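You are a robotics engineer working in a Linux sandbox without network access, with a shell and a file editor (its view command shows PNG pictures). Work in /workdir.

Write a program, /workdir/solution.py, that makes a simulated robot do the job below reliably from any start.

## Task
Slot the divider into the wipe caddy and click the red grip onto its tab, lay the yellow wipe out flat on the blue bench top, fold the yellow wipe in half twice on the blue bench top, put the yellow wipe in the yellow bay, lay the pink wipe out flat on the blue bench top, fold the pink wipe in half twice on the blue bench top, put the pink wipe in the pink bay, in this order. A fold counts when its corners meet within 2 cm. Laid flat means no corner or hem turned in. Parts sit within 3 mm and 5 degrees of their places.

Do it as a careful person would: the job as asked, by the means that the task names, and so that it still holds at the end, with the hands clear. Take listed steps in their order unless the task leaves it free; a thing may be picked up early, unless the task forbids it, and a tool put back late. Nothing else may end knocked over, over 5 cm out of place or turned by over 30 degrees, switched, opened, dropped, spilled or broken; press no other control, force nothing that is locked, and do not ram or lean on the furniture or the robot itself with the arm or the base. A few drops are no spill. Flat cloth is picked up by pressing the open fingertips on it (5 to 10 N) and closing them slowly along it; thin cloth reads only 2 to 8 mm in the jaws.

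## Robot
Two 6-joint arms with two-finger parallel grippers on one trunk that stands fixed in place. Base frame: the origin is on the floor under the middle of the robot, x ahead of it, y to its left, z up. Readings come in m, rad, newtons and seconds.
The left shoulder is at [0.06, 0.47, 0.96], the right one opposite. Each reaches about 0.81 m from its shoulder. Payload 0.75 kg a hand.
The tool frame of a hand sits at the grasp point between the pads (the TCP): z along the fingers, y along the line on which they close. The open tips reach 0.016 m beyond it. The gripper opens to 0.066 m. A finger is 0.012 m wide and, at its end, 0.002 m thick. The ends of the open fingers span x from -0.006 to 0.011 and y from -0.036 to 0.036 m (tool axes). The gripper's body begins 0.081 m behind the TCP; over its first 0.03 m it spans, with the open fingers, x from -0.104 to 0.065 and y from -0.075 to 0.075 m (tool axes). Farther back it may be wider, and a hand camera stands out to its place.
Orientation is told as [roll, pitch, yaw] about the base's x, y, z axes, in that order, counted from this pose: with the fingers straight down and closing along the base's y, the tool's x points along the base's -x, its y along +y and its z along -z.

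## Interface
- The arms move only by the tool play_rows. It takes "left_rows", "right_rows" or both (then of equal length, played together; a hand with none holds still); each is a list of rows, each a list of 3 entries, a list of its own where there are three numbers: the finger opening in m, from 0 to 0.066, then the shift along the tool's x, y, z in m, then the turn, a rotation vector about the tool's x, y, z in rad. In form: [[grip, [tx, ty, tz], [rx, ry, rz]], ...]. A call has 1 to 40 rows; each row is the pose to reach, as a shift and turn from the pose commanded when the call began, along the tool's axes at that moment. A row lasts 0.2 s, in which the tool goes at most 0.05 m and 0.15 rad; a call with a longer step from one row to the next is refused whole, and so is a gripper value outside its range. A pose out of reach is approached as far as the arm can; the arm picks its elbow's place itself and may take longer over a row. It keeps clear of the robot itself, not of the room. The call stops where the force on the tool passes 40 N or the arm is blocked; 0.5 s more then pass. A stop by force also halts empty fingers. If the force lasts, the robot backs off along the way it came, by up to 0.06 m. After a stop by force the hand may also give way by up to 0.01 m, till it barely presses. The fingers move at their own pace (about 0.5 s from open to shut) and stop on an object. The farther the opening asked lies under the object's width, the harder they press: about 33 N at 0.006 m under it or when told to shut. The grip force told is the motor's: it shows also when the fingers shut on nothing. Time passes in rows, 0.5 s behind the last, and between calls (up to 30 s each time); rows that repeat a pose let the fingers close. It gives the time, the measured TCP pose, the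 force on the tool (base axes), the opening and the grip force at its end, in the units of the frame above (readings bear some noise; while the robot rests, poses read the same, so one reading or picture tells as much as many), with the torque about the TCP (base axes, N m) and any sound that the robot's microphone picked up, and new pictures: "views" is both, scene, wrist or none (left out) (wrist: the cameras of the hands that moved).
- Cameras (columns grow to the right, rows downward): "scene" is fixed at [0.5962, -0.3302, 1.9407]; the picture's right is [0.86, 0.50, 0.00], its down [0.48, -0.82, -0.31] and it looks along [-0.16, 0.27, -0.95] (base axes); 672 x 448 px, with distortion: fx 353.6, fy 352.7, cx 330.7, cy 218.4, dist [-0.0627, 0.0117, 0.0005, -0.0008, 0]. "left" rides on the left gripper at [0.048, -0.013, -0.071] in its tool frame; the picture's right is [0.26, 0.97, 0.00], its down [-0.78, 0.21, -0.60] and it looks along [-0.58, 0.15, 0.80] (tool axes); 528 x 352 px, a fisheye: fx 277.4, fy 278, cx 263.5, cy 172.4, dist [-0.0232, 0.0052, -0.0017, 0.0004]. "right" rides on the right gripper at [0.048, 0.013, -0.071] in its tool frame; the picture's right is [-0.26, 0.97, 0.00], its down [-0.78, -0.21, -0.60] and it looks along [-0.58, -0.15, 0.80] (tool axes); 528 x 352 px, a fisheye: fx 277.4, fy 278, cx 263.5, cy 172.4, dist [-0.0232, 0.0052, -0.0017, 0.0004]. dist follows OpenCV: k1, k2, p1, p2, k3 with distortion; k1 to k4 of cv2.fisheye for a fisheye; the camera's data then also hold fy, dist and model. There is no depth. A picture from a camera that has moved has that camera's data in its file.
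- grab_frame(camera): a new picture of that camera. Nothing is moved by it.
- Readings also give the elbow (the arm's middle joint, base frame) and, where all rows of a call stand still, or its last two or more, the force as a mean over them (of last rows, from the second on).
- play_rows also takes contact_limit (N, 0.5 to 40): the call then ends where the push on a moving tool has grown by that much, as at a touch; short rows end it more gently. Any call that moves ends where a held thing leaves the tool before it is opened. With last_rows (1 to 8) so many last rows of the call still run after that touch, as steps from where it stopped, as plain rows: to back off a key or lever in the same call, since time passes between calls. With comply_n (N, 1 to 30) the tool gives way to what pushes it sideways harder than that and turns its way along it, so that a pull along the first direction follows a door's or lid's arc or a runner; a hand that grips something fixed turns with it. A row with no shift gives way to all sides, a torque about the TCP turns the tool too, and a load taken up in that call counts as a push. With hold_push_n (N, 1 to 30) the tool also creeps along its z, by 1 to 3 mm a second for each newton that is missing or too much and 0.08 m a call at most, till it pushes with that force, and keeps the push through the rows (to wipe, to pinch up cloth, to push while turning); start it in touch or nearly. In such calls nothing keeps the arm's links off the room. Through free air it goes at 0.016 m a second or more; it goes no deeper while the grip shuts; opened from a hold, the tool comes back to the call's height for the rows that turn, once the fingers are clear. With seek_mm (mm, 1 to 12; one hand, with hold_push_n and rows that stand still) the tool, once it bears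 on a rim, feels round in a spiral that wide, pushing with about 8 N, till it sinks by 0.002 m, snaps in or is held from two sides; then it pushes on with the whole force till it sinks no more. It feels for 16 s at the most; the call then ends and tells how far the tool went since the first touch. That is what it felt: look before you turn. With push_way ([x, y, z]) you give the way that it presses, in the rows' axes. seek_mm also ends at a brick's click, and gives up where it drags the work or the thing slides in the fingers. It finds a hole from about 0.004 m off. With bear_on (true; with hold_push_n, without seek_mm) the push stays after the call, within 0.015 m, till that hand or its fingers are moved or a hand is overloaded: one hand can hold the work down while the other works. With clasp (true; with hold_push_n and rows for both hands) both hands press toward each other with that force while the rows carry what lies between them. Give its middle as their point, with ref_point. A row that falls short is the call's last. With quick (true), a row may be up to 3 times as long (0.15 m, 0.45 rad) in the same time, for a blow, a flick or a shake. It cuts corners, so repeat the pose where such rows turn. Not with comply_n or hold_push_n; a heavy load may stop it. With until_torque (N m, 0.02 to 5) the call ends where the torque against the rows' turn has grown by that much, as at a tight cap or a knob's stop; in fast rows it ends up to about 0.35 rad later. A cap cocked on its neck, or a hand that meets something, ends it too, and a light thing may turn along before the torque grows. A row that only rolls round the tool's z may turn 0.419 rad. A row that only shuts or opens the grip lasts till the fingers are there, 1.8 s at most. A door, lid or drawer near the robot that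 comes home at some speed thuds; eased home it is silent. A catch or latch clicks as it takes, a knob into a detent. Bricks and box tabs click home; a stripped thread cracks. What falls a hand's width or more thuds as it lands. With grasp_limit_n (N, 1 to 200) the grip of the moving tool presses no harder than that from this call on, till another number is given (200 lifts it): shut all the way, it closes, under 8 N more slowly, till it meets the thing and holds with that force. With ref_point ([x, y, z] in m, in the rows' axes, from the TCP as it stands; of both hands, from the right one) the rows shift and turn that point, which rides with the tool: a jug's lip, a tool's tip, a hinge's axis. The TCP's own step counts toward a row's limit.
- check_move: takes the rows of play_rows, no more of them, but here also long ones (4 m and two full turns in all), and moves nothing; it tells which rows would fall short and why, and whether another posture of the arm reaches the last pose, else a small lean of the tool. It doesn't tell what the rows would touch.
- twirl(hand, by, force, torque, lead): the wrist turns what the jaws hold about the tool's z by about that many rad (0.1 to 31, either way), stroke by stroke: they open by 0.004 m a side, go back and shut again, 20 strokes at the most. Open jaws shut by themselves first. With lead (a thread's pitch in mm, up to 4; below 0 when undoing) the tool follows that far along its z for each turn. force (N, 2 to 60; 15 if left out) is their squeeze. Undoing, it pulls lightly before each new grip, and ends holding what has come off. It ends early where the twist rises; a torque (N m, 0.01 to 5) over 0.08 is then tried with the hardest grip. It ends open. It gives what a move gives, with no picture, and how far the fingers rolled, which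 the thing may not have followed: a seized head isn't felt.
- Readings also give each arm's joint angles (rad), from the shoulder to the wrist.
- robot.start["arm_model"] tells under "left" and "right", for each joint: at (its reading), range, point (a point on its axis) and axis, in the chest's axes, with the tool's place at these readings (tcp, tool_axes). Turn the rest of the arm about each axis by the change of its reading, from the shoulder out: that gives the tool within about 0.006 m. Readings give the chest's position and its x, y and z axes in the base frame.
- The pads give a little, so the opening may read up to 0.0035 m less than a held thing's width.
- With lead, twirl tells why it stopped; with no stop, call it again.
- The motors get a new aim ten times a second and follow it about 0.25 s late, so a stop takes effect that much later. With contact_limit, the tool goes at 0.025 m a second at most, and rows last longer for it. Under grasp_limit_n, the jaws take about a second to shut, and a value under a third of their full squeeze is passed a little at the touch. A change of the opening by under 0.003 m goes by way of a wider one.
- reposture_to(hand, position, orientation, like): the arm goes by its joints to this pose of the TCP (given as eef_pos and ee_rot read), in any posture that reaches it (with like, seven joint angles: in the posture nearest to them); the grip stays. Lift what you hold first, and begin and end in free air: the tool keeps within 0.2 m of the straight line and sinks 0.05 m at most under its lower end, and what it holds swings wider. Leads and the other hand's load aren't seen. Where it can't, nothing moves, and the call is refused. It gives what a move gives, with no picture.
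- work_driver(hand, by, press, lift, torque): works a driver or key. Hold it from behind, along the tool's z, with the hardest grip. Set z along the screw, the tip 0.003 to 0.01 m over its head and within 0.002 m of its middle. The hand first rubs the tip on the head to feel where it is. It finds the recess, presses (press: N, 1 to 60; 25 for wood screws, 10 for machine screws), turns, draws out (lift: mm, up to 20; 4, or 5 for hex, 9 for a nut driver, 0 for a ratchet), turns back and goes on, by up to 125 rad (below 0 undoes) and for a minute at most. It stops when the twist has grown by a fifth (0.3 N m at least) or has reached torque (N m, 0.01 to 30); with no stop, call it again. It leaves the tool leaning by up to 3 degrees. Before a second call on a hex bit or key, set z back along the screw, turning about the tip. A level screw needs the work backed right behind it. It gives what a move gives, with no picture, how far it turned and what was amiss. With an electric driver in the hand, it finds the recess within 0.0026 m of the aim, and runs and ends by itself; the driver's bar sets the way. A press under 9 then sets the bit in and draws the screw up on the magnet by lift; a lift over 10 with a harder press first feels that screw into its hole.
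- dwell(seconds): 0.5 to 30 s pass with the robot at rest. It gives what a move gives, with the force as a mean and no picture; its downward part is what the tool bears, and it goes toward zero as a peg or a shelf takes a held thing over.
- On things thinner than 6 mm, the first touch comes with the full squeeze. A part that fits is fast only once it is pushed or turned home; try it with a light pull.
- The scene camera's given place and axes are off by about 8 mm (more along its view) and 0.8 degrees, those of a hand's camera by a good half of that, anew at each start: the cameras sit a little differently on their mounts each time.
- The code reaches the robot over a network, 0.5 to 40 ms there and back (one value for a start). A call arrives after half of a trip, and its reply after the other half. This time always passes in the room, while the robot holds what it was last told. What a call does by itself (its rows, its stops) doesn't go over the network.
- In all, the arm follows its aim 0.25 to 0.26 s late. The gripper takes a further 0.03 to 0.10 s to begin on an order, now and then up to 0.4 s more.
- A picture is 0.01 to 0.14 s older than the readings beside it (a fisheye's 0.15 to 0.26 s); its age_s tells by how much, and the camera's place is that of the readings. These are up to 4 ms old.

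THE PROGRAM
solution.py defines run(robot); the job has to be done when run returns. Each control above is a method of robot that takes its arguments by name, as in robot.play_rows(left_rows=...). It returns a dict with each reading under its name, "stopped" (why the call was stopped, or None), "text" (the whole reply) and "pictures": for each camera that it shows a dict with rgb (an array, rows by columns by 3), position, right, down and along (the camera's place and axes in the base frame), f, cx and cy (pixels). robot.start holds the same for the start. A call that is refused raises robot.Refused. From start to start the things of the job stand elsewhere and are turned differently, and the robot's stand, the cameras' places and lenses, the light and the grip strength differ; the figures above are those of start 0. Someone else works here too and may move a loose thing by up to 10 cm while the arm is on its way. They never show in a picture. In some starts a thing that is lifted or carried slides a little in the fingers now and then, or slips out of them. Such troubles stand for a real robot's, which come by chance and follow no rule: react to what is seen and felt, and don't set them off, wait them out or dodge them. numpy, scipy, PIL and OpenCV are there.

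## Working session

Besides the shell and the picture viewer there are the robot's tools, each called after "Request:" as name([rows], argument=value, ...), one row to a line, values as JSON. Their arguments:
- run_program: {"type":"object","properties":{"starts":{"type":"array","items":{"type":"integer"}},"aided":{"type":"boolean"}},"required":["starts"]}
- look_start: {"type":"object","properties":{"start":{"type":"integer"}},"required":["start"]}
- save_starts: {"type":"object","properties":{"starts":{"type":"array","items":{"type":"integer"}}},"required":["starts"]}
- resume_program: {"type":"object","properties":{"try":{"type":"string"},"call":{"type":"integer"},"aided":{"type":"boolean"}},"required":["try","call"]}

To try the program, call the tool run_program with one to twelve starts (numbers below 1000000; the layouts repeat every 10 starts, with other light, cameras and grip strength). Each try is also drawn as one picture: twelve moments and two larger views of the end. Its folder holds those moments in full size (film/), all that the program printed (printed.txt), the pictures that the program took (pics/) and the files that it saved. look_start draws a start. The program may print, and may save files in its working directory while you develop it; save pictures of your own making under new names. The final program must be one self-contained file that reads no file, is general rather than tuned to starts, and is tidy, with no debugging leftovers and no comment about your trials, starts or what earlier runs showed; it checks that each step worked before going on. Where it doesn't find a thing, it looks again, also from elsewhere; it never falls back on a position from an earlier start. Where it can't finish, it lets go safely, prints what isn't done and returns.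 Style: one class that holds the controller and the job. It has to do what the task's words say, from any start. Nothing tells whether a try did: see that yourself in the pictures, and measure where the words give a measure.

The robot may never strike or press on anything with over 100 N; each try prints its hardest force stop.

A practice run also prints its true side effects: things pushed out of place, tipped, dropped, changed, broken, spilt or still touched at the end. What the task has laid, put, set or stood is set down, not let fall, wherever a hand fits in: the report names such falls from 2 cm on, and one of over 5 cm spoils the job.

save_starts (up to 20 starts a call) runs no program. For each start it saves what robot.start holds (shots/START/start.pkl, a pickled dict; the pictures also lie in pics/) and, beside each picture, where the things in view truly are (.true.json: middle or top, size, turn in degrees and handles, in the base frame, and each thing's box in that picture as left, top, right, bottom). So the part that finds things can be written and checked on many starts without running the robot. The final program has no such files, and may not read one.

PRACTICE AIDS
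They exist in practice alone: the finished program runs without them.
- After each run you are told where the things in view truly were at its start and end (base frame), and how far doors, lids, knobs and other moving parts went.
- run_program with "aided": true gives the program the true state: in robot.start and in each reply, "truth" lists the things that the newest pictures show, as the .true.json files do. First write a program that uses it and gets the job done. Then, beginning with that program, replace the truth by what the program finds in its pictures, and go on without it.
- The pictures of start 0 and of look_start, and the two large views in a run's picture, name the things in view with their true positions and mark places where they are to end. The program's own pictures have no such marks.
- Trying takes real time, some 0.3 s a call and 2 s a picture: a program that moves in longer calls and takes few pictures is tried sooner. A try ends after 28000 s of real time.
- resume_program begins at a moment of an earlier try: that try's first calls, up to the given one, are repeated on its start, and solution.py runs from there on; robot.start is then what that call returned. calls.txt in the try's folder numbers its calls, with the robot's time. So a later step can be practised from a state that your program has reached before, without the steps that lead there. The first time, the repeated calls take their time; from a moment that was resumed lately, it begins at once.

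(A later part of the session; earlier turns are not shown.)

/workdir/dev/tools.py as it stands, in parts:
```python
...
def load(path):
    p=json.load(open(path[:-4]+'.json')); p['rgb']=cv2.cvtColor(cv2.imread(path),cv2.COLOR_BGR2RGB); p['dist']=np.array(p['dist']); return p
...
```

```bash
cd /workdir && cat dev/fold.py dev/shape.py dev/dbg.py dev/harness.py; cat cmd.txt; cat b.sh lg.sh last.sh
```

```text
    # ------------------------------------------------------------ folding and stowing a wipe

    def fold_over(self, quad):
        """Lays the near edge of the flat wipe on the far one, a hand beside each corner."""
        near, aside = {"right": 0, "left": 3}, 0.03
        across = unit(quad.corners[3] - quad.corners[0])
        back = heading(across) + np.pi / 2

        def pinch_at(hand, corner):
            return self.pinch_pose(hand, corner - SIDE[hand] * aside * across, back, back - SIDE[hand] * np.pi / 2, HEM, 0.1)

        self.hover({hand: pinch_at(hand, quad.corners[near[hand]]) for hand in HANDS})
        poses = {hand: pinch_at(hand, self.sight_corner(hand, quad.corners[near[hand]], way(back), SIDE[hand] * across))
                 for hand in HANDS}
        self.pinch(poses, HEM[0] + HEM[1], dict.fromkeys(HANDS, back))
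        axes = {hand: poses[hand][1] for hand in HANDS}
        retreat = min(self.tip(hand)[0] for hand in HANDS) - NEAREST
        tops = {hand: at(self.tip(hand), BENCH_Z + 0.13) + retreat * way(back) for hand in HANDS}
        self.lead({hand: [tops[hand]] for hand in HANDS}, axes, hold=2)
        goals = {hand: tops[hand] - 0.205 * way(back) + SIDE[hand] * aside * across for hand in HANDS}
        for marks in FIRST_FOLD:
            goals = {hand: self.sight_corner(hand, goals[hand], -way(back), SIDE[hand] * across) for hand in HANDS}
            along = unit(goals["left"] - goals["right"])
            ahead = np.cross(along, UP)
            self.lead({hand: [at(goals[hand], BENCH_Z + z) - SIDE[hand] * (aside - 0.0015) * along - short * ahead
                              for short, z in marks] for hand in HANDS},
                      {hand: rot_z(heading(along) - heading(across)) @ axes[hand] for hand in HANDS}, speed=0.08, hold=2)
        log('laid', [rel(self, h, truth(self, h))  for h in HANDS], [(1000 * (self.pose(h)[0] - self.target(h)[0])).round() for h in HANDS])  # dev
        self.let_go(dict.fromkeys(HANDS, heading(ahead)))
        for hand in HANDS: self.anchor(hand); self.look(hand)  # dev

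    def slide(self, routes, width):
        """Sets the fingertips down on the folded wipe and slides it over the bench, through lists of poses."""
        self.hover({hand: route[0] for hand, route in routes.items()}, grip=width)
        for part, push in ((slice(1), 2.0), (slice(1), SLIDE_PUSH), (slice(1, None), SLIDE_PUSH)):
            if self.glide({hand: route[part] for hand, route in routes.items()}, speed=0.07, pushes=dict.fromkeys(routes, push), hold=1):
                raise RuntimeError("the move was stopped")
        log('slid', {h: (1000 * (self.pose(h)[0] - routes[h][-1][0])).round(1) for h in routes})  # dev
        self.rise(*routes)

    def turn_strip(self, strip):
        """Turns the wipe that is folded once so that it runs away from the robot, its hems toward the caddy."""
        centre = at(strip.corners.mean(0), BENCH_Z + 0.002)
        length = heading(strip.corners[2:].mean(0) - strip.corners[:2].mean(0))
        goal = np.array([self.site[0] + 0.01 + WIPE / 2, np.clip(0, self.wall + 0.14, self.wall + 0.18), centre[2]])
        routes = {hand: [] for hand in HANDS}
        for t, hand in product(np.linspace(0, 1, 9), HANDS):
            angle = (1 - t) * length
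            middle = between([centre, [goal[0], self.wall + 0.18, goal[2]], goal], np.interp(t, [0, 0.4, 0.6, 1], [0, 1, 1, 2]))
            routes[hand].append(self.stance(hand, middle + SIDE[hand] * 0.1 * way(angle), angle - SIDE[hand] * np.pi / 2, least=0.2))
        log('room', [self.clearance({h: routes[h][k] for h in HANDS}).round(3) for k in range(9)])  # dev
        self.slide(routes, 0.0)

    def squeeze_pose(self, hand, corner, out):
        """The pose with a fingertip on the bench on either side of a corner that points toward out; or None."""
        pose = self.stance(hand, at(corner, BENCH_Z) - SQUEEZE_DEPTH * way(out), out + np.pi, True)
        return pose and (pose[0] - FINGER_MIDDLE * pose[1][:, 0], pose[1])

    def fold_again(self, strip):
        """Lays the near end of the strip on the far one.

        The left hand pinches it beside the first fold. The right one squeezes the two loose corners from
        their sides, which alone catches the lower one too. They stay curled back until they are let go."""
        near = {"right": 0, "left": 3}
        across = unit(strip.corners[3] - strip.corners[0])
        ahead = np.cross(across, UP)
        back, out = heading(-ahead), heading(-ahead - across)

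        def pinch_at(hand, corner):
            if hand == "right":
                return self.squeeze_pose(hand, corner, out)
            return self.pinch_pose(hand, corner - 0.02 * across, back, back - np.pi / 2, SPINE, 0.45)

        self.hover({hand: pinch_at(hand, strip.corners[near[hand]]) for hand in HANDS}, 0.035)
        poses = {hand: pinch_at(hand, self.sight_corner(hand, strip.corners[near[hand]], -ahead, SIDE[hand] * across))
                 for hand in HANDS}
        log('room', self.clearance(poses))  # dev
        self.pinch({"right": poses["right"]}, SQUEEZE_WIDTH, push=SQUEEZE_PUSH)
        self.pinch({"left": poses["left"]}, SPINE[0] + SPINE[1], {"left": back})
        log('held', rel(self, 'right', truth(self, 'right')))  # dev
        starts = {hand: at(self.tip(hand), BENCH_Z) + (self.tip("right") - self.tip(hand)) @ ahead * ahead for hand in HANDS}
        length = 0.215
        for short, lead, z, share in SECOND_FOLD:
            self.lead({hand: [starts[hand] + (length - short + lead * (hand == "left")) * ahead + z * UP] for hand in HANDS},
                      {"left": poses["left"][1], "right": attitude(out + np.pi - share * np.pi / 2)}, speed=0.08, hold=2)
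            log('at', self.opening('right'), rel(self, 'right', truth(self, 'right')), 'room %.3f' % self.clearance({h: self.target(h) for h in HANDS}))  # dev
            if short == length:
                length = (self.sight_corner("left", starts["left"] + length * ahead, ahead, across) - starts["left"]) @ ahead
        self.set_grip(dict.fromkeys(HANDS, 0.03), rows=3, hold=2)
        self.rise(*HANDS, by=0.02 * ahead)
        for hand in HANDS: self.anchor(hand); self.look(hand)  # dev

    def stow_plan(self):
        """Where the pack is to lie before it is drawn into its bay, and the heading in which its fold is to face."""
        for skew in np.arange(0, 0.65, 0.1):
            out = self.caddy[2] - np.pi / 2 + skew
            fold = placed(self.caddy, [BAY_X[self.colour] - 0.1 * skew, CADDY_SIZE[1] / 2 + 0.05 + 0.05 * skew, BENCH_Z])
            pose = self.pinch_pose("right", fold, out, out + np.pi / 2, SPINE)
            if pose is not None and pose[1][2, 2] < -0.74:
                break
        return fold - WIPE / 4 * way(out), out

    def slide_pack(self, start, goal, spin):
        """Slides and turns the pack with the open fingers of the hand that reaches it best."""
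        options, shares = [], np.linspace(0, 1, 9)
        for hand, lead in product(HANDS, (0.0, 0.3, -0.3)):
            yaws = self.bearing(hand, goal) + (shares - 0.5) * spin + lead
            route = [self.stance(hand, at(spot, BENCH_Z + 0.006), yaw, True) for spot, yaw in zip(between([start, goal], shares), yaws)]
            if all(pose is not None and self.clearance({hand: pose}) > 0.01 for pose in route):
                options.append((max(axes[2, 2] for _, axes in route), hand, route))
        if not options:
            raise RuntimeError("the wipe is out of reach")
        _, hand, route = min(options, key=lambda option: option[0])
        self.park([OTHER[hand]])
        self.slide({hand: route}, OPEN)

    def turn_pack(self, pack):
        """Slides the wipe that is folded twice up to its bay, the second fold first."""
        centre, out = at(pack.corners.mean(0), BENCH_Z), heading(pack.corners[0] - pack.corners[1])
        goal, facing = self.stow_plan()
        turned = at([min(goal[0], centre[0]), max(goal[1], self.wall + 0.125)], BENCH_Z)
        self.slide_pack(centre, turned, wrap(facing - out))
        if np.linalg.norm(goal - turned) > 0.01:
            self.slide_pack(turned, goal, 0.0)

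    def stow(self, pack):
        """Pinches the pack by its fold, draws it over the caddy's rim and lays it in its bay."""
        out = heading(pack.corners[1] - pack.corners[0]) - np.pi / 2
        route = [placed(self.caddy, [BAY_X[self.colour], y, BENCH_Z + z]) for y, z in OVER_RIM]
        pose = self.pinch_pose("right", pack.corners[:2].mean(0), out, out + np.pi / 2, SPINE)
        self.hover({"right": pose})
        self.pinch({"right": pose}, SPINE[0] + SPINE[1], {"right": out})
        self.lead({"right": [at(self.tip("right"), BENCH_Z + 0.05)]}, {"right": pose[1]}, speed=0.08)
        self.lead({"right": route}, {"right": attitude(self.caddy[2])}, speed=0.08, hold=1)
        log('in bay', pairs(truth(self, 'right')))  # dev
        self.let_go({"right": self.caddy[2] - np.pi / 2}, 0.02, 0.004)
        self.anchor('right'); self.look('right')  # dev


# ---------------------------------------------------------------- the shape of a wipe

def border_of(mask):
    """Evenly spaced points, counter-clockwise, round the largest part of a map mask."""
    cells = max(cv2.findContours(np.uint8(mask), cv2.RETR_EXTERNAL, cv2.CHAIN_APPROX_NONE)[0], key=len)[:, 0, ::-1]
    points = ndimage.gaussian_filter1d(map_points(np.vstack([cells, cells[:1]])), 1.0, axis=0, mode="wrap")
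    run = np.r_[0, np.cumsum(np.linalg.norm(np.diff(points, axis=0), axis=1))]
    points = between(points, np.interp(np.arange(0, run[-1], CELL), run, np.arange(len(run))))
    return points if np.cross(points, np.roll(points, -1, 0))[:, 2].sum() > 0 else points[::-1]


def tips_of(mask, arm=14):
    """The pointed places of an outline, counter-clockwise: each with its point, way out and angle."""
    border = border_of(mask)
    back, ahead = (np.roll(border, side * arm, 0) - np.roll(border, side * 3, 0) for side in (1, -1))
    angles = np.arctan2(np.cross(ahead, back)[:, 2], np.sum(ahead * back, 1)) % (2 * np.pi)
    chords = np.linalg.norm(np.roll(border, arm, 0) - np.roll(border, -arm, 0), axis=1) + (angles > np.pi)
    return [SimpleNamespace(point=border[k], index=k, angle=angles[k], out=heading(-unit(back[k]) - unit(ahead[k])))
            for k in np.flatnonzero((chords == ndimage.minimum_filter1d(chords, arm + 1, mode="wrap")) & (angles < 2.5))]


def quad_of(mask):
    """The four-sided figure that fits an outline best, or None.

    Its corners run counter-clockwise from the near right one. gaps tells how far the outline
    stays from each corner, and bends how far it strays from the side that begins there."""
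    border = border_of(mask)
    middle, length, width, yaw = box_of(border)
    corners = rectangle(middle, length, width, yaw)
    corners = np.roll(corners, -np.argmin(corners[:, 0] + corners[:, 1]), 0)
    for _ in range(3):
        sides = np.roll(corners, -1, 0) - corners
        lengths = np.linalg.norm(sides, axis=1)
        along = np.einsum("nkc,kc->nk", border[:, None] - corners, sides) / lengths
        off = np.abs(np.cross(border[:, None] - corners, sides)[..., 2]) / lengths
        owned = (np.argmin(off, 1)[:, None] == np.arange(4)) & (along > 0.028) & (along < lengths - 0.028)
        if owned.sum(0).min() < 15:
            return None
        lines = [cv2.fitLine(np.float32(border[own, :2]), cv2.DIST_L1, 0, 1e-4, 1e-3)[:, 0] for own in owned.T]
        lines = np.array([[dy, -dx, dx * y - dy * x] for dx, dy, x, y in lines], float)
        meets = np.cross(np.roll(lines, 1, 0), lines)
        if np.abs(meets[:, 2]).min() < 0.5:
            return None
        corners = np.c_[meets[:, :2] / meets[:, 2:], border[:4, 2]]
    return SimpleNamespace(corners=corners, sides=np.linalg.norm(np.roll(corners, -1, 0) - corners, axis=1),
                           gaps=np.linalg.norm(border[:, None] - corners, axis=2).min(0), bends=np.where(owned, off, 0).max(0),
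                           outs=[heading(unit(corners[k] - corners[k - 1]) + unit(corners[k] - corners[k - 3])) for k in range(4)])


def truth(job, camera=None):
    if camera: job.look(camera)
    return np.array(SPY.truth[job.colour + ' wipe']['own_corners'])


def rel(job, h, C):
    return (1000 * (C - job.tip(h))).round(0).astype(int).tolist()


def nearest(job, p):
    C = truth(job); k = np.argmin(np.linalg.norm((C - p)[:, :2], axis=1))
    return int(k), (1000 * (C[k] - at(p, BENCH_Z))).round(0).astype(int).tolist()


def pairs(C):
    d = C[:, None] - C
    return 'xy %.0f 3d %.0f' % (1000 * np.linalg.norm(d[..., :2], axis=2).max(), 1000 * np.linalg.norm(d, axis=2).max())


def report(job, q):
    C = truth(job); t = SPY.truth[job.colour + ' wipe']; mm = lambda v: (1000 * np.array(v)).round(0).astype(int).tolist()
    log('STATE', job.colour, mm(C - [0, 0, BENCH_Z]), 'open', t['lies_open'], 'top', mm(t['top_z'] - BENCH_Z), 'sides', mm(np.linalg.norm(C - np.roll(C, 1, 0), axis=1)), pairs(C))
    log('QUAD', None if q is None else (mm(q.corners[:, :2]), 'sides', mm(q.sides), 'gaps', mm(q.gaps), 'bends', mm(q.bends)))
    if SPY.t > SPY.start['time'] + 0.5: checkpoint(job, 'shape')


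def part_truth(boxes):
    return SPY.truth['red grip' if boxes is GRIP else 'divider']


def part_error(pose, boxes):
    t = part_truth(boxes)
    return (1000 * (at(pose, 0) - at(t['centre'], 0)) @ rot_z(pose[2]))[:2].round(1), np.degrees(wrap(pose[2] - np.radians(t['yaw']), np.pi)).round(1)


def show(job, boxes, name):
    job.look('right'); t = part_truth(boxes)
    p, R = job.pose('right')
    log(name, t['centre'], t['yaw'], t['tilt'], t['foot_top_z'], 'tool err', (1000 * (p - job.target('right')[0])).round(1), job.opening('right'))


P = dict(depth=0.014, ridge=14.0, side=False, aside=0.03, arc=(((0.135, 0.10), (0.085, 0.068)), ((0.044, 0.04), (0.012, 0.02))), off=((0.02, 0.008), (0.025, 0.07)))


def begin(job):
    if job.caddy is None:
        for h in HANDS: job.anchor(h)
        log('steady', job.calibrate()); checkpoint(job, 'calibrated')


def run(robot):
    job = start_job(robot, WipeJob)
    for k in ('homes', 'inward'): job.__dict__.setdefault(k, {})
    start = int(os.getcwd().split('start')[-1].split('_')[0])
    try:
        exec(open('/workdir/cmd.txt').read(), {**globals(), 'job': job, 'start': start})
    except Exception:
        import traceback; log(traceback.format_exc())


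# ================================================================ development harness
import os, pickle, time, json
np.set_printoptions(precision=4, suppress=True, linewidth=220)


class Spy:
    def __init__(self, robot):
        self._r, self.start, self.Refused, self.n, self.truth, self.t = robot, robot.start, robot.Refused, 0, {}, 0
        self.f = open('log.txt', 'w'); self.job = None; self.t0 = time.time()
        self.note(robot.start)

    def note(self, reply):
        for t in reply.get('truth') or []:
            self.truth[t['name']] = t
        self.t = reply.get('time', self.t)

    def __getattr__(self, name):
        def call(**kw):
            try:
                reply = getattr(self._r, name)(**kw)
            except self.Refused as e:
                log('REFUSED', name, e); raise
            self.n += 1
            self.note(reply)
            open('texts.txt', 'a').write('## %d %s\n%s\n' % (self.n, name, reply['text']))
            if reply.get('stopped'):
                log('STOP', reply['stopped'])
            extra = [l for l in reply['text'].split('\n') if not l.startswith(('time', 'left_', 'right_', 'left joints', 'right joints', 'chest', 'taken', 'stopped', 'stops so'))]
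            if extra: log('TEXT', extra)
            return reply
        return call


def log(*a):
    print('[%d %.0fs %.0fr]' % (SPY.n, SPY.t, time.time() - SPY.t0), *a, file=SPY.f, flush=True)


def mark_of(reply):
    return ','.join('%.4f' % v for v in [*reply['left_eef_pos'], *reply['right_eef_pos'], reply['time']])


def checkpoint(job, name):
    state = {k: v for k, v in job.__dict__.items() if k not in ('robot', 'reply') and not callable(v)}
    pickle.dump((SPY.n, state), open('ck_%d.pkl' % SPY.n, 'wb'))
    open('/workdir/cks.txt', 'a').write('%s/ck_%d.pkl %s\n' % (os.getcwd(), SPY.n, mark_of(job.reply)))
    log('CHECKPOINT', name)


def keep(name, thing):
    os.makedirs('dbg', exist_ok=True)
    pickle.dump(thing, open('dbg/%03d_%s.pkl' % (SPY.n, name), 'wb'))


def start_job(robot, cls):
    global SPY
    SPY = Spy(robot)
    if 'arm_model' in robot.start and robot.start['time'] < 0.01:
        job = cls(SPY)
    else:
        job = cls.__new__(cls)
        words = open('/workdir/resume.txt').read().split()
        mine = np.array(mark_of(robot.start).split(','), float)
        known = [l.split() for l in open('/workdir/cks.txt')]
        known = [(np.abs((np.array(m.split(','), float) - mine) * ([1] * 6 + [0.01])).max(), p) for p, m in known]
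        if known and min(known)[0] < 0.002: words = [min(known)[1]]
        log('resumed', words, min(known, default=None))
        n, state = pickle.load(open(words[0], 'rb'))
        job.__dict__.update(state); job.robot, job.reply = SPY, robot.start; SPY.n = n
        job.__dict__.setdefault('trays', {}); job.__dict__.setdefault('snapped', False)
        if len(words) > 1:
            SPY.n = int(words[1])
            for h in HANDS:
                job.goal[h], job.lag[h], job.push[h] = job.read_joints(h) + job.offset[h], SAG.copy(), 0.0
                job.grip[h] = job.opening(h) if job.opening(h) > 0.009 else 0.0
                job.anchor(h)
    look = job.look
    def logged_look(camera):
        view = look(camera)
        keep(camera, dict(lens=view.lens, place=view.place, axes=view.axes, truth=dict(SPY.truth), caddy=job.caddy, bench=job.bench,
                          pose={h: job.pose(h) for h in HANDS}, opening={h: job.opening(h) for h in HANDS}))
        return view
    job.look = logged_look
    play = job.play
    def logged_play(paths, *a, **k):
        r = play(paths, *a, **k)
        with open('plays.pkl', 'ab') as f:
            for h in paths:
                pickle.dump((SPY.n, h, job.read_joints(h), job.goal[h] - job.offset[h] - job.lag[h], job.goal[h] - job.offset[h], job.reply[h + '_wrist_force'], job.reply[h + '_moment'], k.get('hold', 0), r), f)
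        return r
    job.play = logged_play
    return job
begin(job); job.make_room()
for job.colour in ('yellow', 'pink'):
    q = job.spread()
    for step in (job.fold_over, job.turn_strip, job.fold_again, job.turn_pack, job.stow):
        log('STEP', step.__name__); step(q); q = job.wipe_shape()
job.put_trays_back()
#!/bin/bash
cd /workdir; ./build.sh core.py parts.py trays.py cloth.py spread.py fold.py "$@" harness.py dbg.py
#!/bin/bash
for r in "$@"; do echo "== $r"; sed 's/np.int64//g; s/np.float64//g; s/array//g; s/  */ /g' /workdir/runs/$r/log.txt | grep -v "${V:-zzzz}" | cut -c1-${W:-200}; done
#!/bin/bash
# last.sh first cols scale cams
cd /workdir; R=$(ls runs | tail -1); V='CHECK\|trays' W=220 ./lg.sh $R | tail -n +3; [ -n "$K" ] && python3 dev/trk.py $R $K | head -n -1; F=1 python3 dev/multi.py ${2:-4} ${3:-0.7} ${4:-right,left} ${1:-0}-9999 $R
```

```bash
cd /workdir && cat dev/trays.py dev/show.py dev/multi.py dev/trk.py dev/off.py; sed -n 1,140p dev/vis.py
```

```text
    # ------------------------------------------------------------ making room on the bench

    def intrusion(self, poses, margin):
        """How deep trays at these poses reach into the place for the wipe, widened by a margin."""
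        points = tray_rims(poses)
        return np.minimum(np.minimum(self.site[0] + WIPE + margin - points[..., 0], points[..., 1] - self.wall),
                          self.site[1] + WIPE / 2 + margin - points[..., 1]).max(-1)

    def tray_grasps(self, shade, cloth):
        """The ways to take a tray by its rim, the best first: the hand, and its pose in the tray's own frame."""
        options, near_cloth = [], grown(cloth, 15)
        for hand, side, along, flip, lean in product(HANDS, range(4), np.linspace(-0.07, 0.07, 5), (0, np.pi), np.linspace(-0.75, 0.75, 7)):
            tip = rot_z(side * np.pi / 2) @ [along, TRAY_SIZE[1 - side % 2] / 2 - 0.002, BENCH_Z + 0.012]
            axes = attitude(side * np.pi / 2 + flip, lean)
            grasp = hand, tip - TIP * axes[:, 2], axes
            if map_at(near_cloth, placed(self.trays[shade], tip)) == 0 and self.tray_poses(shade, grasp, [self.trays[shade]]):
                options.append((abs(lean) + 3 * abs(along), grasp))
        return [grasp for _, grasp in sorted(options, key=lambda option: option[0])]

    def tray_poses(self, shade, grasp, path):
        """The poses of a hand that leads a tray through a list of poses, or None where it cannot."""
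        hand, position, axes = grasp
        poses = [(placed(pose, position), rot_z(pose[2]) @ axes) for pose in path]
        if all(self.reaches(hand, *pose) for pose in poses[::-1]) and all(self.clearance({hand: pose}, shade) > 0.01 for pose in poses) \
                and np.all(np.abs(np.diff([self.joints(hand, *pose)[5] for pose in poses])) < 1.0):
            return poses
        return None

    def tray_way(self, shade, goals):
        """The way to the first of some poses to which a tray can be slid: a hand, its poses and the goal; or None."""
        view, start = self.look("scene"), self.trays[shade]
        cloth = to_map(view, view.yellow | view.pink, TRAY_RIM)
        blocked = ~map_polygon(outline_of(self.bench + [OVERHANG / 2, 0, 0], np.add(BENCH_SIZE, [OVERHANG, 0])))
        for pose, size, _ in self.boxes(shade)[1:]:
            blocked |= map_polygon(outline_of(pose, np.add(size, 0.016)))
        for wipe in blobs(cloth, 800):
            if not (wipe & map_polygon(outline_of(start, TRAY_SIZE))).any():
                blocked |= wipe

        def touches(poses):
            return np.sum(map_at(blocked, tray_rims(poses)) > 0.5, -1)

        grasps, steps = self.tray_grasps(shade, cloth), np.linspace(0, 1, 13)[:, None]
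        goals = goals[touches(goals) <= touches(start)][:3000]
        while len(goals):
            paths = [start + np.minimum(steps * [1, 1, haste], 1) * (goals[0] - start) for haste in (1, 2)]
            for path, grasp in product([path for path in paths if touches(path).max() <= touches(start)], grasps):
                poses = self.tray_poses(shade, grasp, path)
                if poses:
                    return grasp[0], poses, goals[0]
            goals = goals[np.abs(goals - goals[0]).max(1) > 0.015]
        return None

    def slide_tray(self, shade, goals):
        """Slides a tray by its rim to the first of some poses to which the way is free."""
        plan = self.tray_way(shade, goals)
        if plan is None:
            return
        hand, poses, goal = plan
        log('tray', shade, self.trays[shade], goal, hand, np.arccos(-poses[0][1][2, 2]).round(2))  # dev
        self.hover({hand: poses[0]}, 0.05)
        self.look(hand)  # dev
        self.move(hand, *poses[0], grip=0.04, speed=0.06)
        self.set_grip({hand: 0.0}, rows=2, hold=1)
        log('rim', self.opening(hand), (1000 * (self.pose(hand)[0] - poses[0][0])).round(1)); self.look(hand)  # dev
        if self.holds(hand):
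            self.glide({hand: poses[1:]}, speed=0.08, hold=1)
            self.trays[shade] = goal
        log('rim', self.opening(hand), (1000 * (self.pose(hand)[0] - poses[-1][0])).round(1)); self.look(hand)  # dev
        self.set_grip({hand: 0.03}, rows=2)
        self.move(hand, *self.leaning(hand, self.tip(hand) + 0.08 * UP, self.target(hand)[1]))
        self.see_trays()

    def see_trays(self):
        """Notes where the trays stand, keeping count of how they have been turned."""
        for shade, pose in find_trays(self.survey(), self.bench, self.caddy).items():
            last = self.trays.get(shade, pose)[2]
            self.trays[shade] = np.r_[pose[:2], last + wrap(pose[2] - last, np.pi)]
        log('trays', self.trays, {k: (v['centre'], v['yaw']) for k, v in SPY.truth.items() if 'tray' in k})  # dev

    def make_room(self):
        """Chooses the place for the wipe, beside the caddy, and slides aside any tray that stands in it."""
        self.see_trays()
        self.wall = outline_of(self.caddy, CADDY_SIZE)[:, 1].max()
        near = max(outline_of(self.bench, BENCH_SIZE)[:, 0].min() + 0.025, 0.28)
        self.site = np.array([near, self.wall + WIPE / 2 + 0.04, BENCH_Z])
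        for shade in list(self.trays) * 3:
            pose = self.trays[shade]
            if self.intrusion(pose, 0.03) > 0:
                self.homes.setdefault(shade, pose)
                square = wrap(self.bench[2] - pose[2], np.pi / 2)
                moves = np.array(list(product(np.arange(0, 0.4, 0.005), np.arange(-0.05, 0.35, 0.01),
                                              (0.0, square, square - np.pi / 2, square + np.pi / 2))))
                beyond = tray_rims(pose + moves)[..., 0].max(-1) - self.bench[0] - BENCH_SIZE[0] / 2
                cost = 30 * np.maximum(self.intrusion(pose + moves, 0.05), 0) + 5 * np.maximum(beyond, 0) \
                    + np.linalg.norm(moves * [1, 1, 0.1], axis=1)
                self.slide_tray(shade, pose + moves[np.argsort(cost)])

    def put_trays_back(self):
        """Slides the trays back to where they stood, in as many legs as it takes."""
        shares = np.array(sorted(product(np.linspace(1, 0, 5), repeat=2), key=lambda share: -sum(share))[:-1])[:, [0, 0, 1]]
        for shade, home in reversed(self.homes.items()):
            self.see_trays()
            for _ in range(TRIES):
                if apart(self.trays[shade], home) > 0.025:
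                    self.slide_tray(shade, self.trays[shade] + shares * (home - self.trays[shade]))
            if apart(self.trays[shade], home) > 0.045:
                raise RuntimeError("the %s tray is not back in its place" % shade)
import sys,os; sys.path.insert(0,'/workdir/dev')
from tools import *
def D(f):
    d=pickle.load(open(f,'rb')); v=make_view(d['lens']); v.place,v.axes=d['place'],d['axes']; v.d=d; return v
def crop_scene(v,im,s=1):
    b=v.d['bench']; P=placed(b,[[-0.33,-0.35,0.74],[0.3,-0.35,0.74],[0.3,0.62,0.74],[-0.33,0.62,0.74]])
    return im
def top(v,z=BENCH_Z,x=(0.15,0.85),y=(-0.35,0.7),px=0.002):
    xs=np.arange(x[1],x[0],-px); ys=np.arange(y[1],y[0],-px)
    P=np.stack(list(np.meshgrid(xs,ys,indexing='ij'))+[np.full((len(xs),len(ys)),z)],-1)
    q=project(v,P).astype(np.float32)
    return cv2.remap(bgr(v),q,None,cv2.INTER_CUBIC)
if __name__=='__main__':
    # show.py run cols scale sel...
    run,cols,scale=sys.argv[1],int(sys.argv[2]),float(sys.argv[3])
    fs=sorted(glob.glob('/workdir/runs/%s/dbg/*.pkl'%run))
    fs=[f for f in fs if f.split('_')[-1][:-4] in('scene','left','right')]
    sel=sys.argv[4:]
    def ok(n):
        for s in sel:
            if '-' in s:
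                a,b=s.split('-')
                if int(a)<=n<=int(b or 99999): return True
            elif int(s)==n: return True
    ims=[]
    for f in fs:
        n=int(f.split('/')[-1].split('_')[0])
        if not ok(n) or ('scene' in f and 'w' in os.environ.get('ONLY','')): continue
        v=D(f)
        im=top(v) if 'scene' in f else bgr(v)
        im=cv2.resize(im,(528,352)); text(im,f.split('/')[-1][:-4]); ims.append(im)
    mont(ims,cols,'/workdir/v/m.png',scale)
import sys; sys.path.insert(0,'/workdir/dev')
from show import *
# multi.py cols scale cam first[-last] runs... ; rows = runs
cols,scale,cam=int(sys.argv[1]),float(sys.argv[2]),sys.argv[3]
a,b=(sys.argv[4].split('-')+['99999'])[:2]
ims=[]
for run in sys.argv[5:]:
    for f in sorted(glob.glob('/workdir/runs/%s/dbg/*.pkl'%run),key=lambda f:int(f.split('/')[-1].split('_')[0])):
        n,c=f.split('/')[-1][:-4].split('_',1)
        if c not in cam.split(',') or not int(a)<=int(n)<=int(b): continue
        v=D(f); im=bgr(v).copy()
        if os.environ.get('T'):
            for col in os.environ['T'].split(','):
                t=v.d['truth'].get(col+' wipe')
                for k,p in enumerate(t['own_corners']): cv2.circle(im,tuple(np.int32(project(v,np.array(p))).tolist()),6,[(0,0,255),(0,255,0),(255,0,0),(255,255,255)][k],1)
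        if os.environ.get('C'):
            x0,x1,y0,y1=map(int,os.environ['C'].split(',')); im=im[y0:y1,x0:x1].copy()
        if os.environ.get('F'): im=im[::-1,::-1].copy()
        text(im,run.split('start')[1]+':'+n); ims.append(im)
mont(ims,cols,'/workdir/v/m.png',scale)
import sys,glob,pickle,numpy as np
np.set_printoptions(suppress=True,linewidth=200)
run=sys.argv[1]; a=int(sys.argv[2]); col=(sys.argv+['yellow'])[3]
for f in sorted(glob.glob('/workdir/runs/%s/dbg/*.pkl'%run),key=lambda f:int(f.split('/')[-1].split('_')[0])):
    n=int(f.split('/')[-1].split('_')[0])
    if n<a: continue
    d=pickle.load(open(f,'rb')); t=d['truth'].get(col+' wipe')
    mm=lambda p:(1000*(np.array(p)-[0,0,0.74])).round().astype(int).tolist()
    print(f.split('/')[-1][:-4],'L',mm(d['pose']['left'][0]+0.016*d['pose']['left'][1][:,2]),'R',mm(d['pose']['right'][0]+0.016*d['pose']['right'][1][:,2]),mm(t['own_corners']),'mid',mm(t['centre']),t['lies_open'])
print(t)
import sys; sys.path.insert(0,'/workdir/dev')
from show import *
exec(open('/workdir/solution.py').read())
def log(*a): print(*a)
def J(ck):
    job=WipeJob.__new__(WipeJob); job.__dict__.update(pickle.load(open('/workdir/runs/'+ck+'.pkl','rb'))[1]); return job


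# ---------------------------------------------------------------- pictures

def make_view(picture):
    """A picture with its camera pose and its colours, balanced on the blue of the bench."""
    rgb = cv2.GaussianBlur(picture["rgb"].astype(np.float32), (0, 0), 0.6) + 4.0
    u, v = np.log(rgb[..., 0] / rgb[..., 1]), np.log(rgb[..., 2] / rgb[..., 1])
    light = rgb.max(2)
    bench = (v - u > 0.3) & (v - u < 0.95) & (u < -0.08) & (v > 0.1) & (light > 80)
    if bench.sum() > 1500:
        u -= np.clip(np.median(u[bench]) + 0.29, -0.12, 0.12)
        v -= np.clip(np.median(v[bench]) - 0.25, -0.12, 0.12)
    place, axes = camera_of(picture)
    lit = light > 45
    return SimpleNamespace(
        lens=picture, place=place, axes=axes, rgb=rgb, light=light, u=u, v=v,
        blue=lit & (v - u > 0.3) & (u < -0.1) & (v > 0.08),
        yellow=lit & (v < -0.3) & (u > -0.15) & (u < 0.45),
        pink=lit & (u > 0.2) & (v > -0.06) & (v > 0.5 * u - 0.36),
        red=lit & (u > 0.6) & (v < 0.5 * u - 0.36))


def project(view, points):
    return to_pixels(view.lens, (np.asarray(points, float) - view.place) @ view.axes)


def rays(view, pixels):
    return to_rays(view.lens, pixels) @ view.axes.T


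def on_plane(view, pixels, z):
    """Where the rays of these pixels meet the level z."""
    d = rays(view, pixels)
    return view.place + d * ((z - view.place[2]) / np.minimum(d[..., 2], -1e-3))[..., None]


def sample(image, pixels):
    pixels = np.asarray(pixels, np.float32)
    flat = pixels.reshape(-1, 2)
    values = ndimage.map_coordinates(np.asarray(image, np.float32), [flat[:, 1], flat[:, 0]], order=1)
    return values.reshape(pixels.shape[:-1])


def in_frame(view, pixels, margin=4):
    rows, columns = view.light.shape
    u, v = pixels[..., 0], pixels[..., 1]
    return (u > margin) & (u < columns - 1 - margin) & (v > margin) & (v < rows - 1 - margin)


def rectangle(centre, length, width, yaw=0.0):
    """Corners, counter-clockwise, of a level rectangle."""
    signs = np.array([[-1, -1, 0], [1, -1, 0], [1, 1, 0], [-1, 1, 0]])
    return np.asarray(centre, float) + (signs * [length / 2, width / 2, 0]) @ rot_z(yaw).T


def outline(corners, spacing):
    """Points along a polygon, with the direction of the side and the way out at each."""
    points, alongs, outs = [], [], []
    middle = np.mean(corners, 0)
    for a, b in zip(corners, np.roll(corners, -1, 0)):
        count = max(3, int(np.linalg.norm(b - a) / spacing))
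        along = unit(b - a)
        out = (a - middle) - along * ((a - middle) @ along)
        points += [a + (b - a) * t for t in (np.arange(count) + 1) / (count + 1)]
        alongs += [along] * count
        outs += [unit(out)] * count
    return np.array(points), np.array(alongs), np.array(outs)


def find_edges(view, field, inner, outer, points, alongs, outs, reach):
    """Looks across a modelled edge for the place where field falls from inner to outer pixels.

    Gives the indices of the points for which one was found, and its pixel for each."""
    pixels = project(view, points)
    tangent = project(view, points + 0.001 * alongs) - pixels
    normal = tangent[:, ::-1] * [1, -1] / (np.linalg.norm(tangent, axis=1, keepdims=True) + 1e-9)
    normal *= np.sign(np.sum(normal * (project(view, points + 0.001 * outs) - pixels), 1))[:, None]
    steps = np.arange(-reach - 3, reach + 3.1, 0.5)
    line = pixels[:, None] + steps[None, :, None] * normal[:, None]
    values = sample(field, line)
    fall = values[:, 4:-8] - values[:, 8:-4]
    fits = (sample(inner, line[:, :-12]) > 0.5) & (sample(outer, line[:, 12:]) > 0.5) & in_frame(view, line[:, 6:-6])
    best = np.argmax(np.where(fits, fall, -1) * (1 - 0.4 * np.abs(steps[6:-6]) / reach), 1)
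    found = np.flatnonzero(fits[np.arange(len(best)), best] & (best > 0) & (best < fall.shape[1] - 1)
                           & ((points - view.place) @ view.axes[:, 2] > 0))
    left, mid, right = (fall[found, best[found] + k] for k in (-1, 0, 1))
    shift = np.clip((right - left) / (2 * np.maximum(2 * mid - left - right, 1e-6)), -2, 2)
    return found, pixels[found] + (steps[6:-6][best[found]] + 0.5 * shift)[:, None] * normal[found]


def line_misfit(view, place, seen, points, alongs):
    """How many pixels the rays that were seen pass beside their modelled lines."""
    normals = np.cross(points - place, alongs)
    return view.lens["f"] * np.sum(seen * normals, 1) / np.linalg.norm(normals, axis=1)


def map_points(cells, z=BENCH_Z):
    """Base points of map cells (row, column)."""
    xy = MAP_CORNER + np.asarray(cells, float) * CELL
    return np.concatenate([xy, np.full(xy.shape[:-1] + (1,), z)], -1)


def map_cells(points):
    return (np.asarray(points, float)[..., :2] - MAP_CORNER) / CELL


def map_at(image, points):
    return sample(image, map_cells(points)[..., ::-1])


def to_map(view, image, z=BENCH_Z):
    """An image of the view as it lies on the level z, seen from straight above."""
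    pixels = project(view, map_points(np.moveaxis(np.indices(MAP_SHAPE), 0, -1), z)).astype(np.float32)
    drawn = cv2.remap(np.asarray(image, np.float32), pixels, None, cv2.INTER_LINEAR)
    return drawn > 0.5 if image.dtype == bool else drawn


def map_polygon(corners):
    mask = np.zeros(MAP_SHAPE, np.uint8)
    cv2.fillPoly(mask, [np.int32(np.round(map_cells(corners)[:, ::-1]))], 1)
    return mask > 0


def blobs(mask, least):
    """The connected parts of a mask that have at least so many cells, the largest first."""
    _, labels, stats, _ = cv2.connectedComponentsWithStats(np.uint8(mask))
    sizes = stats[1:, cv2.CC_STAT_AREA]
    return [labels == k + 1 for k in np.argsort(-sizes) if sizes[k] >= least]


def disc(radius):
    return cv2.getStructuringElement(cv2.MORPH_ELLIPSE, (2 * radius + 1, 2 * radius + 1))


def grown(mask, radius):
    return cv2.dilate(np.uint8(mask), disc(radius)) > 0


def shrunk(mask, radius):
```

```bash
cd /workdir && V='CHECK\|trays' W=200 ./lg.sh 084_start1 084_start8 | head -120; ls shots | head -50; cat shots/1/*scene*.true.json 2>/dev/null | head -c 100; ls shots/1 shots/1/pics
```

```text
== 084_start1
[25 57s 78r] steady True
[26 57s 79r] fit_caddy 149 147 [ 0.1 0. -1.1]
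[27 57s 81r] tray black [0.4995 0.0572 0.6632] [0.7145 0.0572 1.5683] left 0.5
[32 66s 93r] rim 0.0036 [ 1. -2.1 0.6]
[34 69s 100r] rim 0.0036 [-1.1 -1. 0.1]
[39 76s 111r] fit_caddy 149 148 [ 0.1 -0. -1.1]
[39 76s 111r] SCRATCH
[40 76s 112r] fit_caddy 149 148 [ 0.1 0. -0.9]
[43 84s 126r] down {'left': ([0.4, -0.9, 2.2], (0.0))}
[46 89s 154r] pinched [0.0024]
[50 106s 222r] length 0.20949360709193798 [[49, 36, -172], [-19, -31, -221], [38, -62, -135], [-12, 15, -74]]
[56 120s 285r] catch right scene->wrist [-4. -1.] out -2.09 truth (1, [-1, 0, 1])
[57 122s 293r] down {'right': ([-0.5, -1.0, 0.8], (0.06))}
[60 126s 311r] pinched [0.0017]
[69 135s 363r] span 0.260 reached 0.2522 [0.0019, 0.0017] [[0.454, 0.091, 0.896], [0.406, -0.089, 1.055], [0.395, 0.105, 0.931], [0.402, 0.158, 0.981]]
[78 158s 466r] catch left scene->wrist [4. 0.] out 0.22 truth (0, [-34, -9, 1])
[79 160s 472r] down {'left': ([-1.4, 0.6, -1.5], (0.06))}
[82 164s 486r] pinched [0.0028]
[90 173s 518r] span 0.255 reached 0.2466 [0.0028, 0.0017] [[0.4, 0.158, 1.045], [0.406, -0.087, 1.054], [0.374, -0.07, 0.789], [0.426, 0.186, 0.852]]
[96 191s 574r] STATE yellow [[301, 164, 3], [292, -90, 24], [543, -91, 4], [486, 199, 4]] open 0.77 top 36 sides [188, 255, 252, 296] xy 352 3d 352
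[96 191s 574r] QUAD ([[287, -95], [553, -99], [495, 197], [274, 142]], 'sides', [266, 302, 227, 238], 'gaps', [12, 15, 9, 0], 'bends', [9, 6, 14, 2])
[96 191s 574r] SCRATCH
[97 191s 575r] fit_caddy 149 149 [ 0.1 0. -1. ]
[100 200s 588r] down {'left': ([-3.9, -1.0, -3.3], (0.0))}
[103 210s 625r] pinched [0.0019]
[107 228s 696r] length 0.18121599439298874 [[-41, -6, -183], [-3, -52, -154], [42, -61, -126], [5, 31, -182]]
[113 242s 763r] catch right scene->wrist [-2. 1.] out -2.64 truth (2, [11, 8, 12])
[114 244s 770r] down {'right': ([-0.3, 1.1, 1.3], (0.06))}
[117 248s 790r] pinched [0.0018]
[121 254s 826r] span 0.210 reached 0.2017 [0.0019, 0.0017] [[0.419, -0.076, 1.068], [0.422, 0.125, 0.883], [0.465, 0.128, 0.913], [0.373, 0.101, 0.881]]
[130 276s 922r] catch left scene->wrist [3. 7.] out 0.17 truth (2, [1, 0, 1])
[131 278s 928r] down {'left': ([-1.9, 0.2, -1.5], (0.06))}
[134 282s 949r] pinched [0.002]
[154 300s 1020r] span 0.398 reached 0.3895 [0.002, 0.0017] [[0.419, -0.17, 1.07], [0.427, 0.052, 0.892], [0.396, 0.222, 1.074], [0.383, 0.028, 0.891]]
[163 322s 1095r] catch left scene->wrist [1. 1.] out 0.00 truth (1, [-4, 3, 9])
[164 324s 1100r] down {'left': ([-1.9, 0.9, -1.2], (0.07))}
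[167 328s 1115r] pinched [0.0028]
[174 337s 1149r] span 0.260 reached 0.2489 [0.0029, 0.0014] [[0.416, -0.105, 1.069], [0.397, 0.153, 1.069], [0.339, 0.175, 0.812], [0.353, -0.087, 0.818]]
[180 356s 1201r] STATE yellow [[325, -92, 18], [288, 171, 7], [507, 181, 1], [475, -61, 1]] open 0.68 top 36 sides [154, 266, 219, 244] xy 328 3d 329
[180 356s 1201r] QUAD ([[284, -87], [538, -110], [524, 185], [306, 103]], 'sides', [255, 295, 232, 191], 'gaps', [3, 47, 20, 6], 'bends', [30, 30, 29, 4])
[180 356s 1201r] SCRATCH
[181 356s 1202r] fit_caddy 149 148 [ 0.1 0. -1.3]
[184 365s 1214r] down {'left': ([-4.3, -0.3, -3.1], (0.0))}
[187 370s 1236r] pinched [0.002]
[191 388s 1302r] length 0.2065523181427673 [[-55, -17, -175], [-48, 67, -214], [23, -28, -186], [2, -62, -104]]
[197 401s 1355r] catch right scene->wrist [10. -2.] out -1.51 truth (2, [-4, 0, 10])
[198 403s 1361r] down {'right': ([-3.1, -2.3, 0.8], (0.06))}
[201 407s 1379r] pinched [0.0018]
[204 412s 1404r] span 0.200 reached 0.1908 [0.0019, 0.0019] [[0.363, 0.111, 0.898], [0.435, 0.103, 0.847], [0.409, -0.066, 1.062], [0.358, 0.101, 0.977]]
[213 434s 1485r] catch left scene->wrist [ 0. -0.] out -0.24 truth (1, [-5, 22, 19])
[214 436s 1490r] down {'left': ([-3.0, -1.6, -1.8], (0.06))}
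[217 440s 1510r] pinched [0.0024]
[224 449s 1553r] span 0.248 reached 0.2395 [0.0022, 0.0019] [[0.347, 0.167, 0.808], [0.383, 0.139, 1.077], [0.412, -0.093, 1.063], [0.435, -0.054, 0.782]]
[230 466s 1626r] TROUBLE the wipe's corner is out of reach
[238 484s 1686r] STATE yellow [[380, 43, 1], [344, -54, 1], [385, 20, 47], [358, -47, 6]] open 0.18 top 62 sides [93, 103, 96, 83] xy 103 3d 103
[238 484s 1686r] QUAD ([[291, -22], [385, -82], [457, -5], [390, 108]], 'sides', [111, 105, 131, 164], 'gaps', [9, 8, 21, 30], 'bends', [4, 15, 22, 7])
[238 484s 1686r] Traceback (most recent call last):
 File "solution.py", line 1889, in run
 exec(open('/workdir/cmd.txt').read(), {**globals(), 'job': job, 'start': start})
 ~~~~^^^^^^^^^^^^^^^^^^^^^^^^^^^^^^^^^^^^^^^^^^^^^^^^^^^^^^^^^^^^^^^^^^^^^^^^^^^^
 File "<string>", line 3, in <module>
 File "solution.py", line 1600, in spread
 raise RuntimeError("the %s wipe does not lie flat" % self.colour)
RuntimeError: the yellow wipe does not lie flat

== 084_start8
[25 56s 79r] steady True
[26 56s 80r] fit_caddy 198 198 [ 0.1 -0.1 0.7]
[26 56s 80r] SCRATCH
[27 56s 82r] fit_caddy 198 198 [ 0. -0.1 -0.3]
[30 62s 93r] down {'left': ([2.1, -0.6, 2.9], (0.0))}
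[33 74s 158r] pinched [0.0044]
[37 92s 239r] length 0.19651274496459537 [[71, -40, -148], [7, -24, -215], [5, -11, -153], [-18, 43, -45]]
[43 105s 315r] catch right scene->wrist [-2. -3.] out -1.88 truth (1, [8, 1, 1])
[44 107s 323r] down {'right': ([-1.6, -1.6, 0.7], (0.06))}
[46 110s 337r] TEXT ['right hand out of reach, approached as far as the arm can: row 6 (row 6: joint 2 at its end (1 is at the shoulder); short by 0.003 m and 0.0 rad)']
[47 111s 345r] pinched [0.0018]
[56 121s 403r] span 0.260 reached 0.2521 [0.0032, 0.0016] [[0.479, 0.206, 0.919], [0.41, 0.005, 1.054], [0.434, 0.161, 0.951], [0.365, 0.285, 1.002]]
[65 143s 486r] catch left scene->wrist [2. 1.] out 0.08 truth (0, [8, 0, 3])
[66 145s 490r] down {'left': ([-1.9, 0.8, -1.5], (0.06))}
[69 149s 504r] pinched [0.0016]
[75 157s 536r] span 0.252 reached 0.2433 [0.0016, 0.0018] [[0.404, 0.25, 1.073], [0.41, 0.009, 1.051], [0.389, 0.004, 0.792], [0.393, 0.285, 0.782]]
[81 177s 593r] STATE yellow [[290, 257, 1], [260, 8, 8], [540, -37, 4], [569, 255, 3]] open 0.9 top 23 sides [279, 251, 284, 293] xy 396 3d 396
[81 177s 593r] QUAD ([[256, 7], [538, -37], [572, 257], [290, 250]], 'sides', [285, 296, 282, 245], 'gaps', [4, 6, 15, 2], 'bends', [2, 5, 7, 5])
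[81 177s 593r] SCRATCH
[82 177s 594r] fit_caddy 198 198 [-0. -0.1 0.1]
[85 185s 604r] down {'left': ([-1.6, 1.8, -3.3], (0.0))}
[88 195s 640r] pinched [0.0022]
[92 213s 704r] length 0.17316692681172485 [[-81, 35, -168], [-17, -44, -170], [27, -50, -153], [12, 10, -178]]
[98 227s 759r] catch right scene->wrist [ 0. -0.] out -2.60 truth (1, [5, 1, 8])
[99 229s 766r] down {'right': ([-1.6, -0.9, 1.1], (0.35))}
[101 232s 776r] TEXT ['right hand out of reach, approached as far as the arm can: row 6 (row 6: joint 2 at its end (1 is at the shoulder); short by 0.003 m and 0.0 rad)']
[102 233s 782r] pinched [0.002]
[105 239s 806r] span 0.200 reached 0.1925 [0.0022, 0.0018] [[0.354, 0.202, 0.883], [0.404, 0.034, 1.062], [0.448, 0.199, 0.899], [0.408, 0.235, 0.879]]
[114 260s 888r] catch left scene->wrist [3. 6.] out 0.17 truth (2, [7, -3, 2])
[115 262s 896r] down {'left': ([-1.0, -0.3, 0.8], (0.06))}
[118 266s 915r] STOP stopped in row 3 (left hand): the held thing left the tool; the commanded pose is now the measured one
[118 266s 915r] pinched [0.001]
[118 266s 915r] TROUBLE the wipe is not in the fingers
[126 293s 997r] STATE yellow [[406, 77, 1], [376, 75, 37], [425, 50, 16], [392, 77, 1]] open 0.19 top 74 sides [14, 47, 59, 45] xy 55 3d 59
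[126 293s 997r] QUAD ([[309, 60], [472, 54], [391, 192], [282, 170]], 'sides', [163, 160, 111, 113], 'gaps', [13, 41, 14, 20], 'bends', [12, 12, 4, 5])
[126 293s 997r] SCRATCH
[127 293s 998r] fit_caddy 198 198 [ 0.1 -0.1 0.2]
[130 302s 1015r] down {'left': ([-0.7, -2.3, 3.4], (0.0))}
[133 312s 1073r] pinched [0.0044]
[137 330s 1140r] length 0.2108757277258615 [[17, 5, -146], [50, -33, -42], [14, -67, -69], [-46, 49, -219]]
[143 344s 1198r] catch right scene->wrist [6. 2.] out -1.56 truth (3, [1, -3, 7])
[144 346s 1204r] down {'right': ([-3.4, 3.0, 6.4], (0.72))}
[147 350s 1221r] pinched [0.0]
[147 350s 1221r] TROUBLE the wipe is not in the fingers
[155 382s 1334r] STATE yellow [[382, 184, 1], [415, 137, 1], [381, 138, 1], [339, 209, 8]] open 0.19 top 74 sides [50, 57, 34, 83] xy 105 3d 105
[155 382s 1334r] QUAD None
[155 382s 1334r] Traceback (most recent call last):
 File "solution.py", line 1889, in run
 exec(open('/workdir/cmd.txt').read(), {**globals(), 'job': job, 'start': start})
 ~~~~^^^^^^^^^^^^^^^^^^^^^^^^^^^^^^^^^^^^^^^^^^^^^^^^^^^^^^^^^^^^^^^^^^^^^^^^^^^^
 File "<string>", line 3, in <module>
 File "solution.py", line 1600, in spread
 raise RuntimeError("the %s wipe does not lie flat" % self.colour)
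0
1
10
11
12
13
14
15
16
17
18
19
2
20
21
22
23
24
25
26
27
28
29
3
30
31
32
33
34
35
36
37
38
39
4
5
6
7
8
9
shots/1:
pics
start.pkl

shots/1/pics:
000_left.json
000_left.png
000_left.true.json
000_right.json
000_right.png
000_right.true.json
000_scene.json
000_scene.png
000_scene.true.json
```

```bash
cd /workdir && cat dev/tools.py; python3 - <<'E'
import json,glob
for s in range(10):
    f=glob.glob('/workdir/shots/%d/**/*scene*.true.json'%s,recursive=True)[0]
    for t in json.load(open(f)) if isinstance(json.load(open(f)),list) else json.load(open(f))['things']:
        if 'wipe' in t['name'] and 'own_corners' in t:
            print(s,t['name'],[round(1000*v) for v in t['centre']],[[round(1000*v) for v in (p[0],p[1],p[2]-0.74)] for p in t['own_corners']],t.get('lies_open'),round(1000*(t['top_z']-0.74)))
print(t)
E
```

```text
import sys,pickle,json,glob; sys.path.insert(0,'/workdir'); sys.path.insert(0,'/workdir/dev')
exec(open('/workdir/dev/const.py').read()); exec(open('/workdir/dev/geo.py').read()); exec(open('/workdir/dev/vis.py').read())
from mont import mont
np.set_printoptions(precision=4,suppress=True,linewidth=200)
def poly(im,view,P,col=(0,255,0),s=1,closed=True):
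    P=np.array(P,float); n=len(P)
    for i in range(n if closed else n-1):
        q=project(view,np.linspace(P[i],P[(i+1)%n],30))
        cv2.polylines(im,[np.int32(np.clip((q+0.5)*s-0.5,-5000,5000)*16)],False,col,1,cv2.LINE_AA,4)
def dots(im,q,col=(0,0,255),s=1,r=1):
    for p in np.reshape(q,(-1,2)): cv2.circle(im,tuple(np.int32(np.clip((p+0.5)*s-0.5,-5000,5000)*16).tolist()),int(r*16),col,-1,cv2.LINE_AA,4)
def bgr(pic,s=1):
    pic=getattr(pic,'lens',pic)
    im=cv2.cvtColor(pic['rgb'],cv2.COLOR_RGB2BGR)
    return im if s==1 else cv2.resize(im,None,fx=s,fy=s,interpolation=cv2.INTER_CUBIC)
def load(path):
    p=json.load(open(path[:-4]+'.json')); p['rgb']=cv2.cvtColor(cv2.imread(path),cv2.COLOR_BGR2RGB); p['dist']=np.array(p['dist']); return p
def text(im,t,y=14,col=(0,0,255)): cv2.putText(im,str(t),(4,y),0,0.5,col,1,cv2.LINE_AA)
0 yellow wipe [337, 400, 765] [[321, 513, 1], [325, 408, 5], [435, 328, 14], [250, 416, 35]] 0.28 81
0 pink wipe [569, 405, 762] [[605, 476, 5], [536, 430, 5], [515, 291, 37], [682, 417, 5]] 0.27 58
1 yellow wipe [339, 402, 763] [[313, 513, 5], [333, 418, 5], [443, 306, 30], [256, 418, 5]] 0.28 56
1 pink wipe [567, 410, 758] [[590, 487, 1], [525, 414, 1], [534, 272, 4], [682, 458, 1]] 0.32 66
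2 yellow wipe [394, 458, 766] [[377, 579, 7], [380, 465, 5], [498, 380, 31], [340, 498, 11]] 0.19 80
2 pink wipe [617, 460, 758] [[640, 537, 1], [575, 464, 1], [584, 322, 4], [732, 508, 1]] 0.32 66
3 yellow wipe [337, 394, 761] [[308, 498, 5], [342, 421, 5], [436, 345, 34], [250, 382, 5]] 0.28 61
3 pink wipe [569, 413, 765] [[592, 491, 2], [534, 413, 1], [508, 288, 5], [679, 440, 15]] 0.29 66
4 yellow wipe [291, 361, 766] [[277, 479, 6], [281, 367, 5], [388, 265, 8], [232, 394, 5]] 0.19 86
4 pink wipe [518, 361, 763] [[546, 450, 7], [479, 368, 5], [459, 247, 27], [620, 361, 12]] 0.26 63
5 yellow wipe [391, 406, 762] [[371, 518, 6], [389, 420, 5], [492, 326, 18], [316, 428, 12]] 0.2 51
5 pink wipe [609, 416, 765] [[639, 484, 2], [581, 417, 1], [596, 285, 2], [723, 435, 3]] 0.25 62
6 yellow wipe [336, 403, 764] [[323, 524, 5], [344, 419, 5], [432, 318, 6], [263, 423, 15]] 0.25 59
6 pink wipe [574, 422, 766] [[593, 491, 1], [552, 420, 5], [512, 312, 5], [688, 445, 1]] 0.27 68
7 yellow wipe [341, 409, 764] [[316, 518, 5], [330, 421, 5], [439, 320, 34], [283, 446, 5]] 0.21 78
7 pink wipe [558, 413, 764] [[588, 489, 1], [534, 406, 1], [537, 286, 1], [667, 435, 19]] 0.24 61
8 yellow wipe [387, 505, 762] [[373, 626, 5], [381, 518, 5], [481, 390, 3], [325, 536, 5]] 0.27 53
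8 pink wipe [625, 506, 765] [[650, 594, 1], [575, 525, 6], [552, 425, 5], [667, 499, 5]] 0.24 59
9 yellow wipe [336, 404, 762] [[318, 520, 5], [332, 418, 5], [422, 281, 1], [254, 417, 2]] 0.29 54
9 pink wipe [567, 410, 758] [[590, 487, 1], [525, 414, 1], [534, 271, 4], [683, 458, 1]] 0.32 66
{'name': 'divider rest', 'centre': [0.584, -0.412, 0.752], 'size': [0.12, 0.044, 0.024], 'yaw': 16.0, 'tilt': 0, 'foot_top_z': [0.74, 0.764], 'box': [452, 317, 494, 361]}
```

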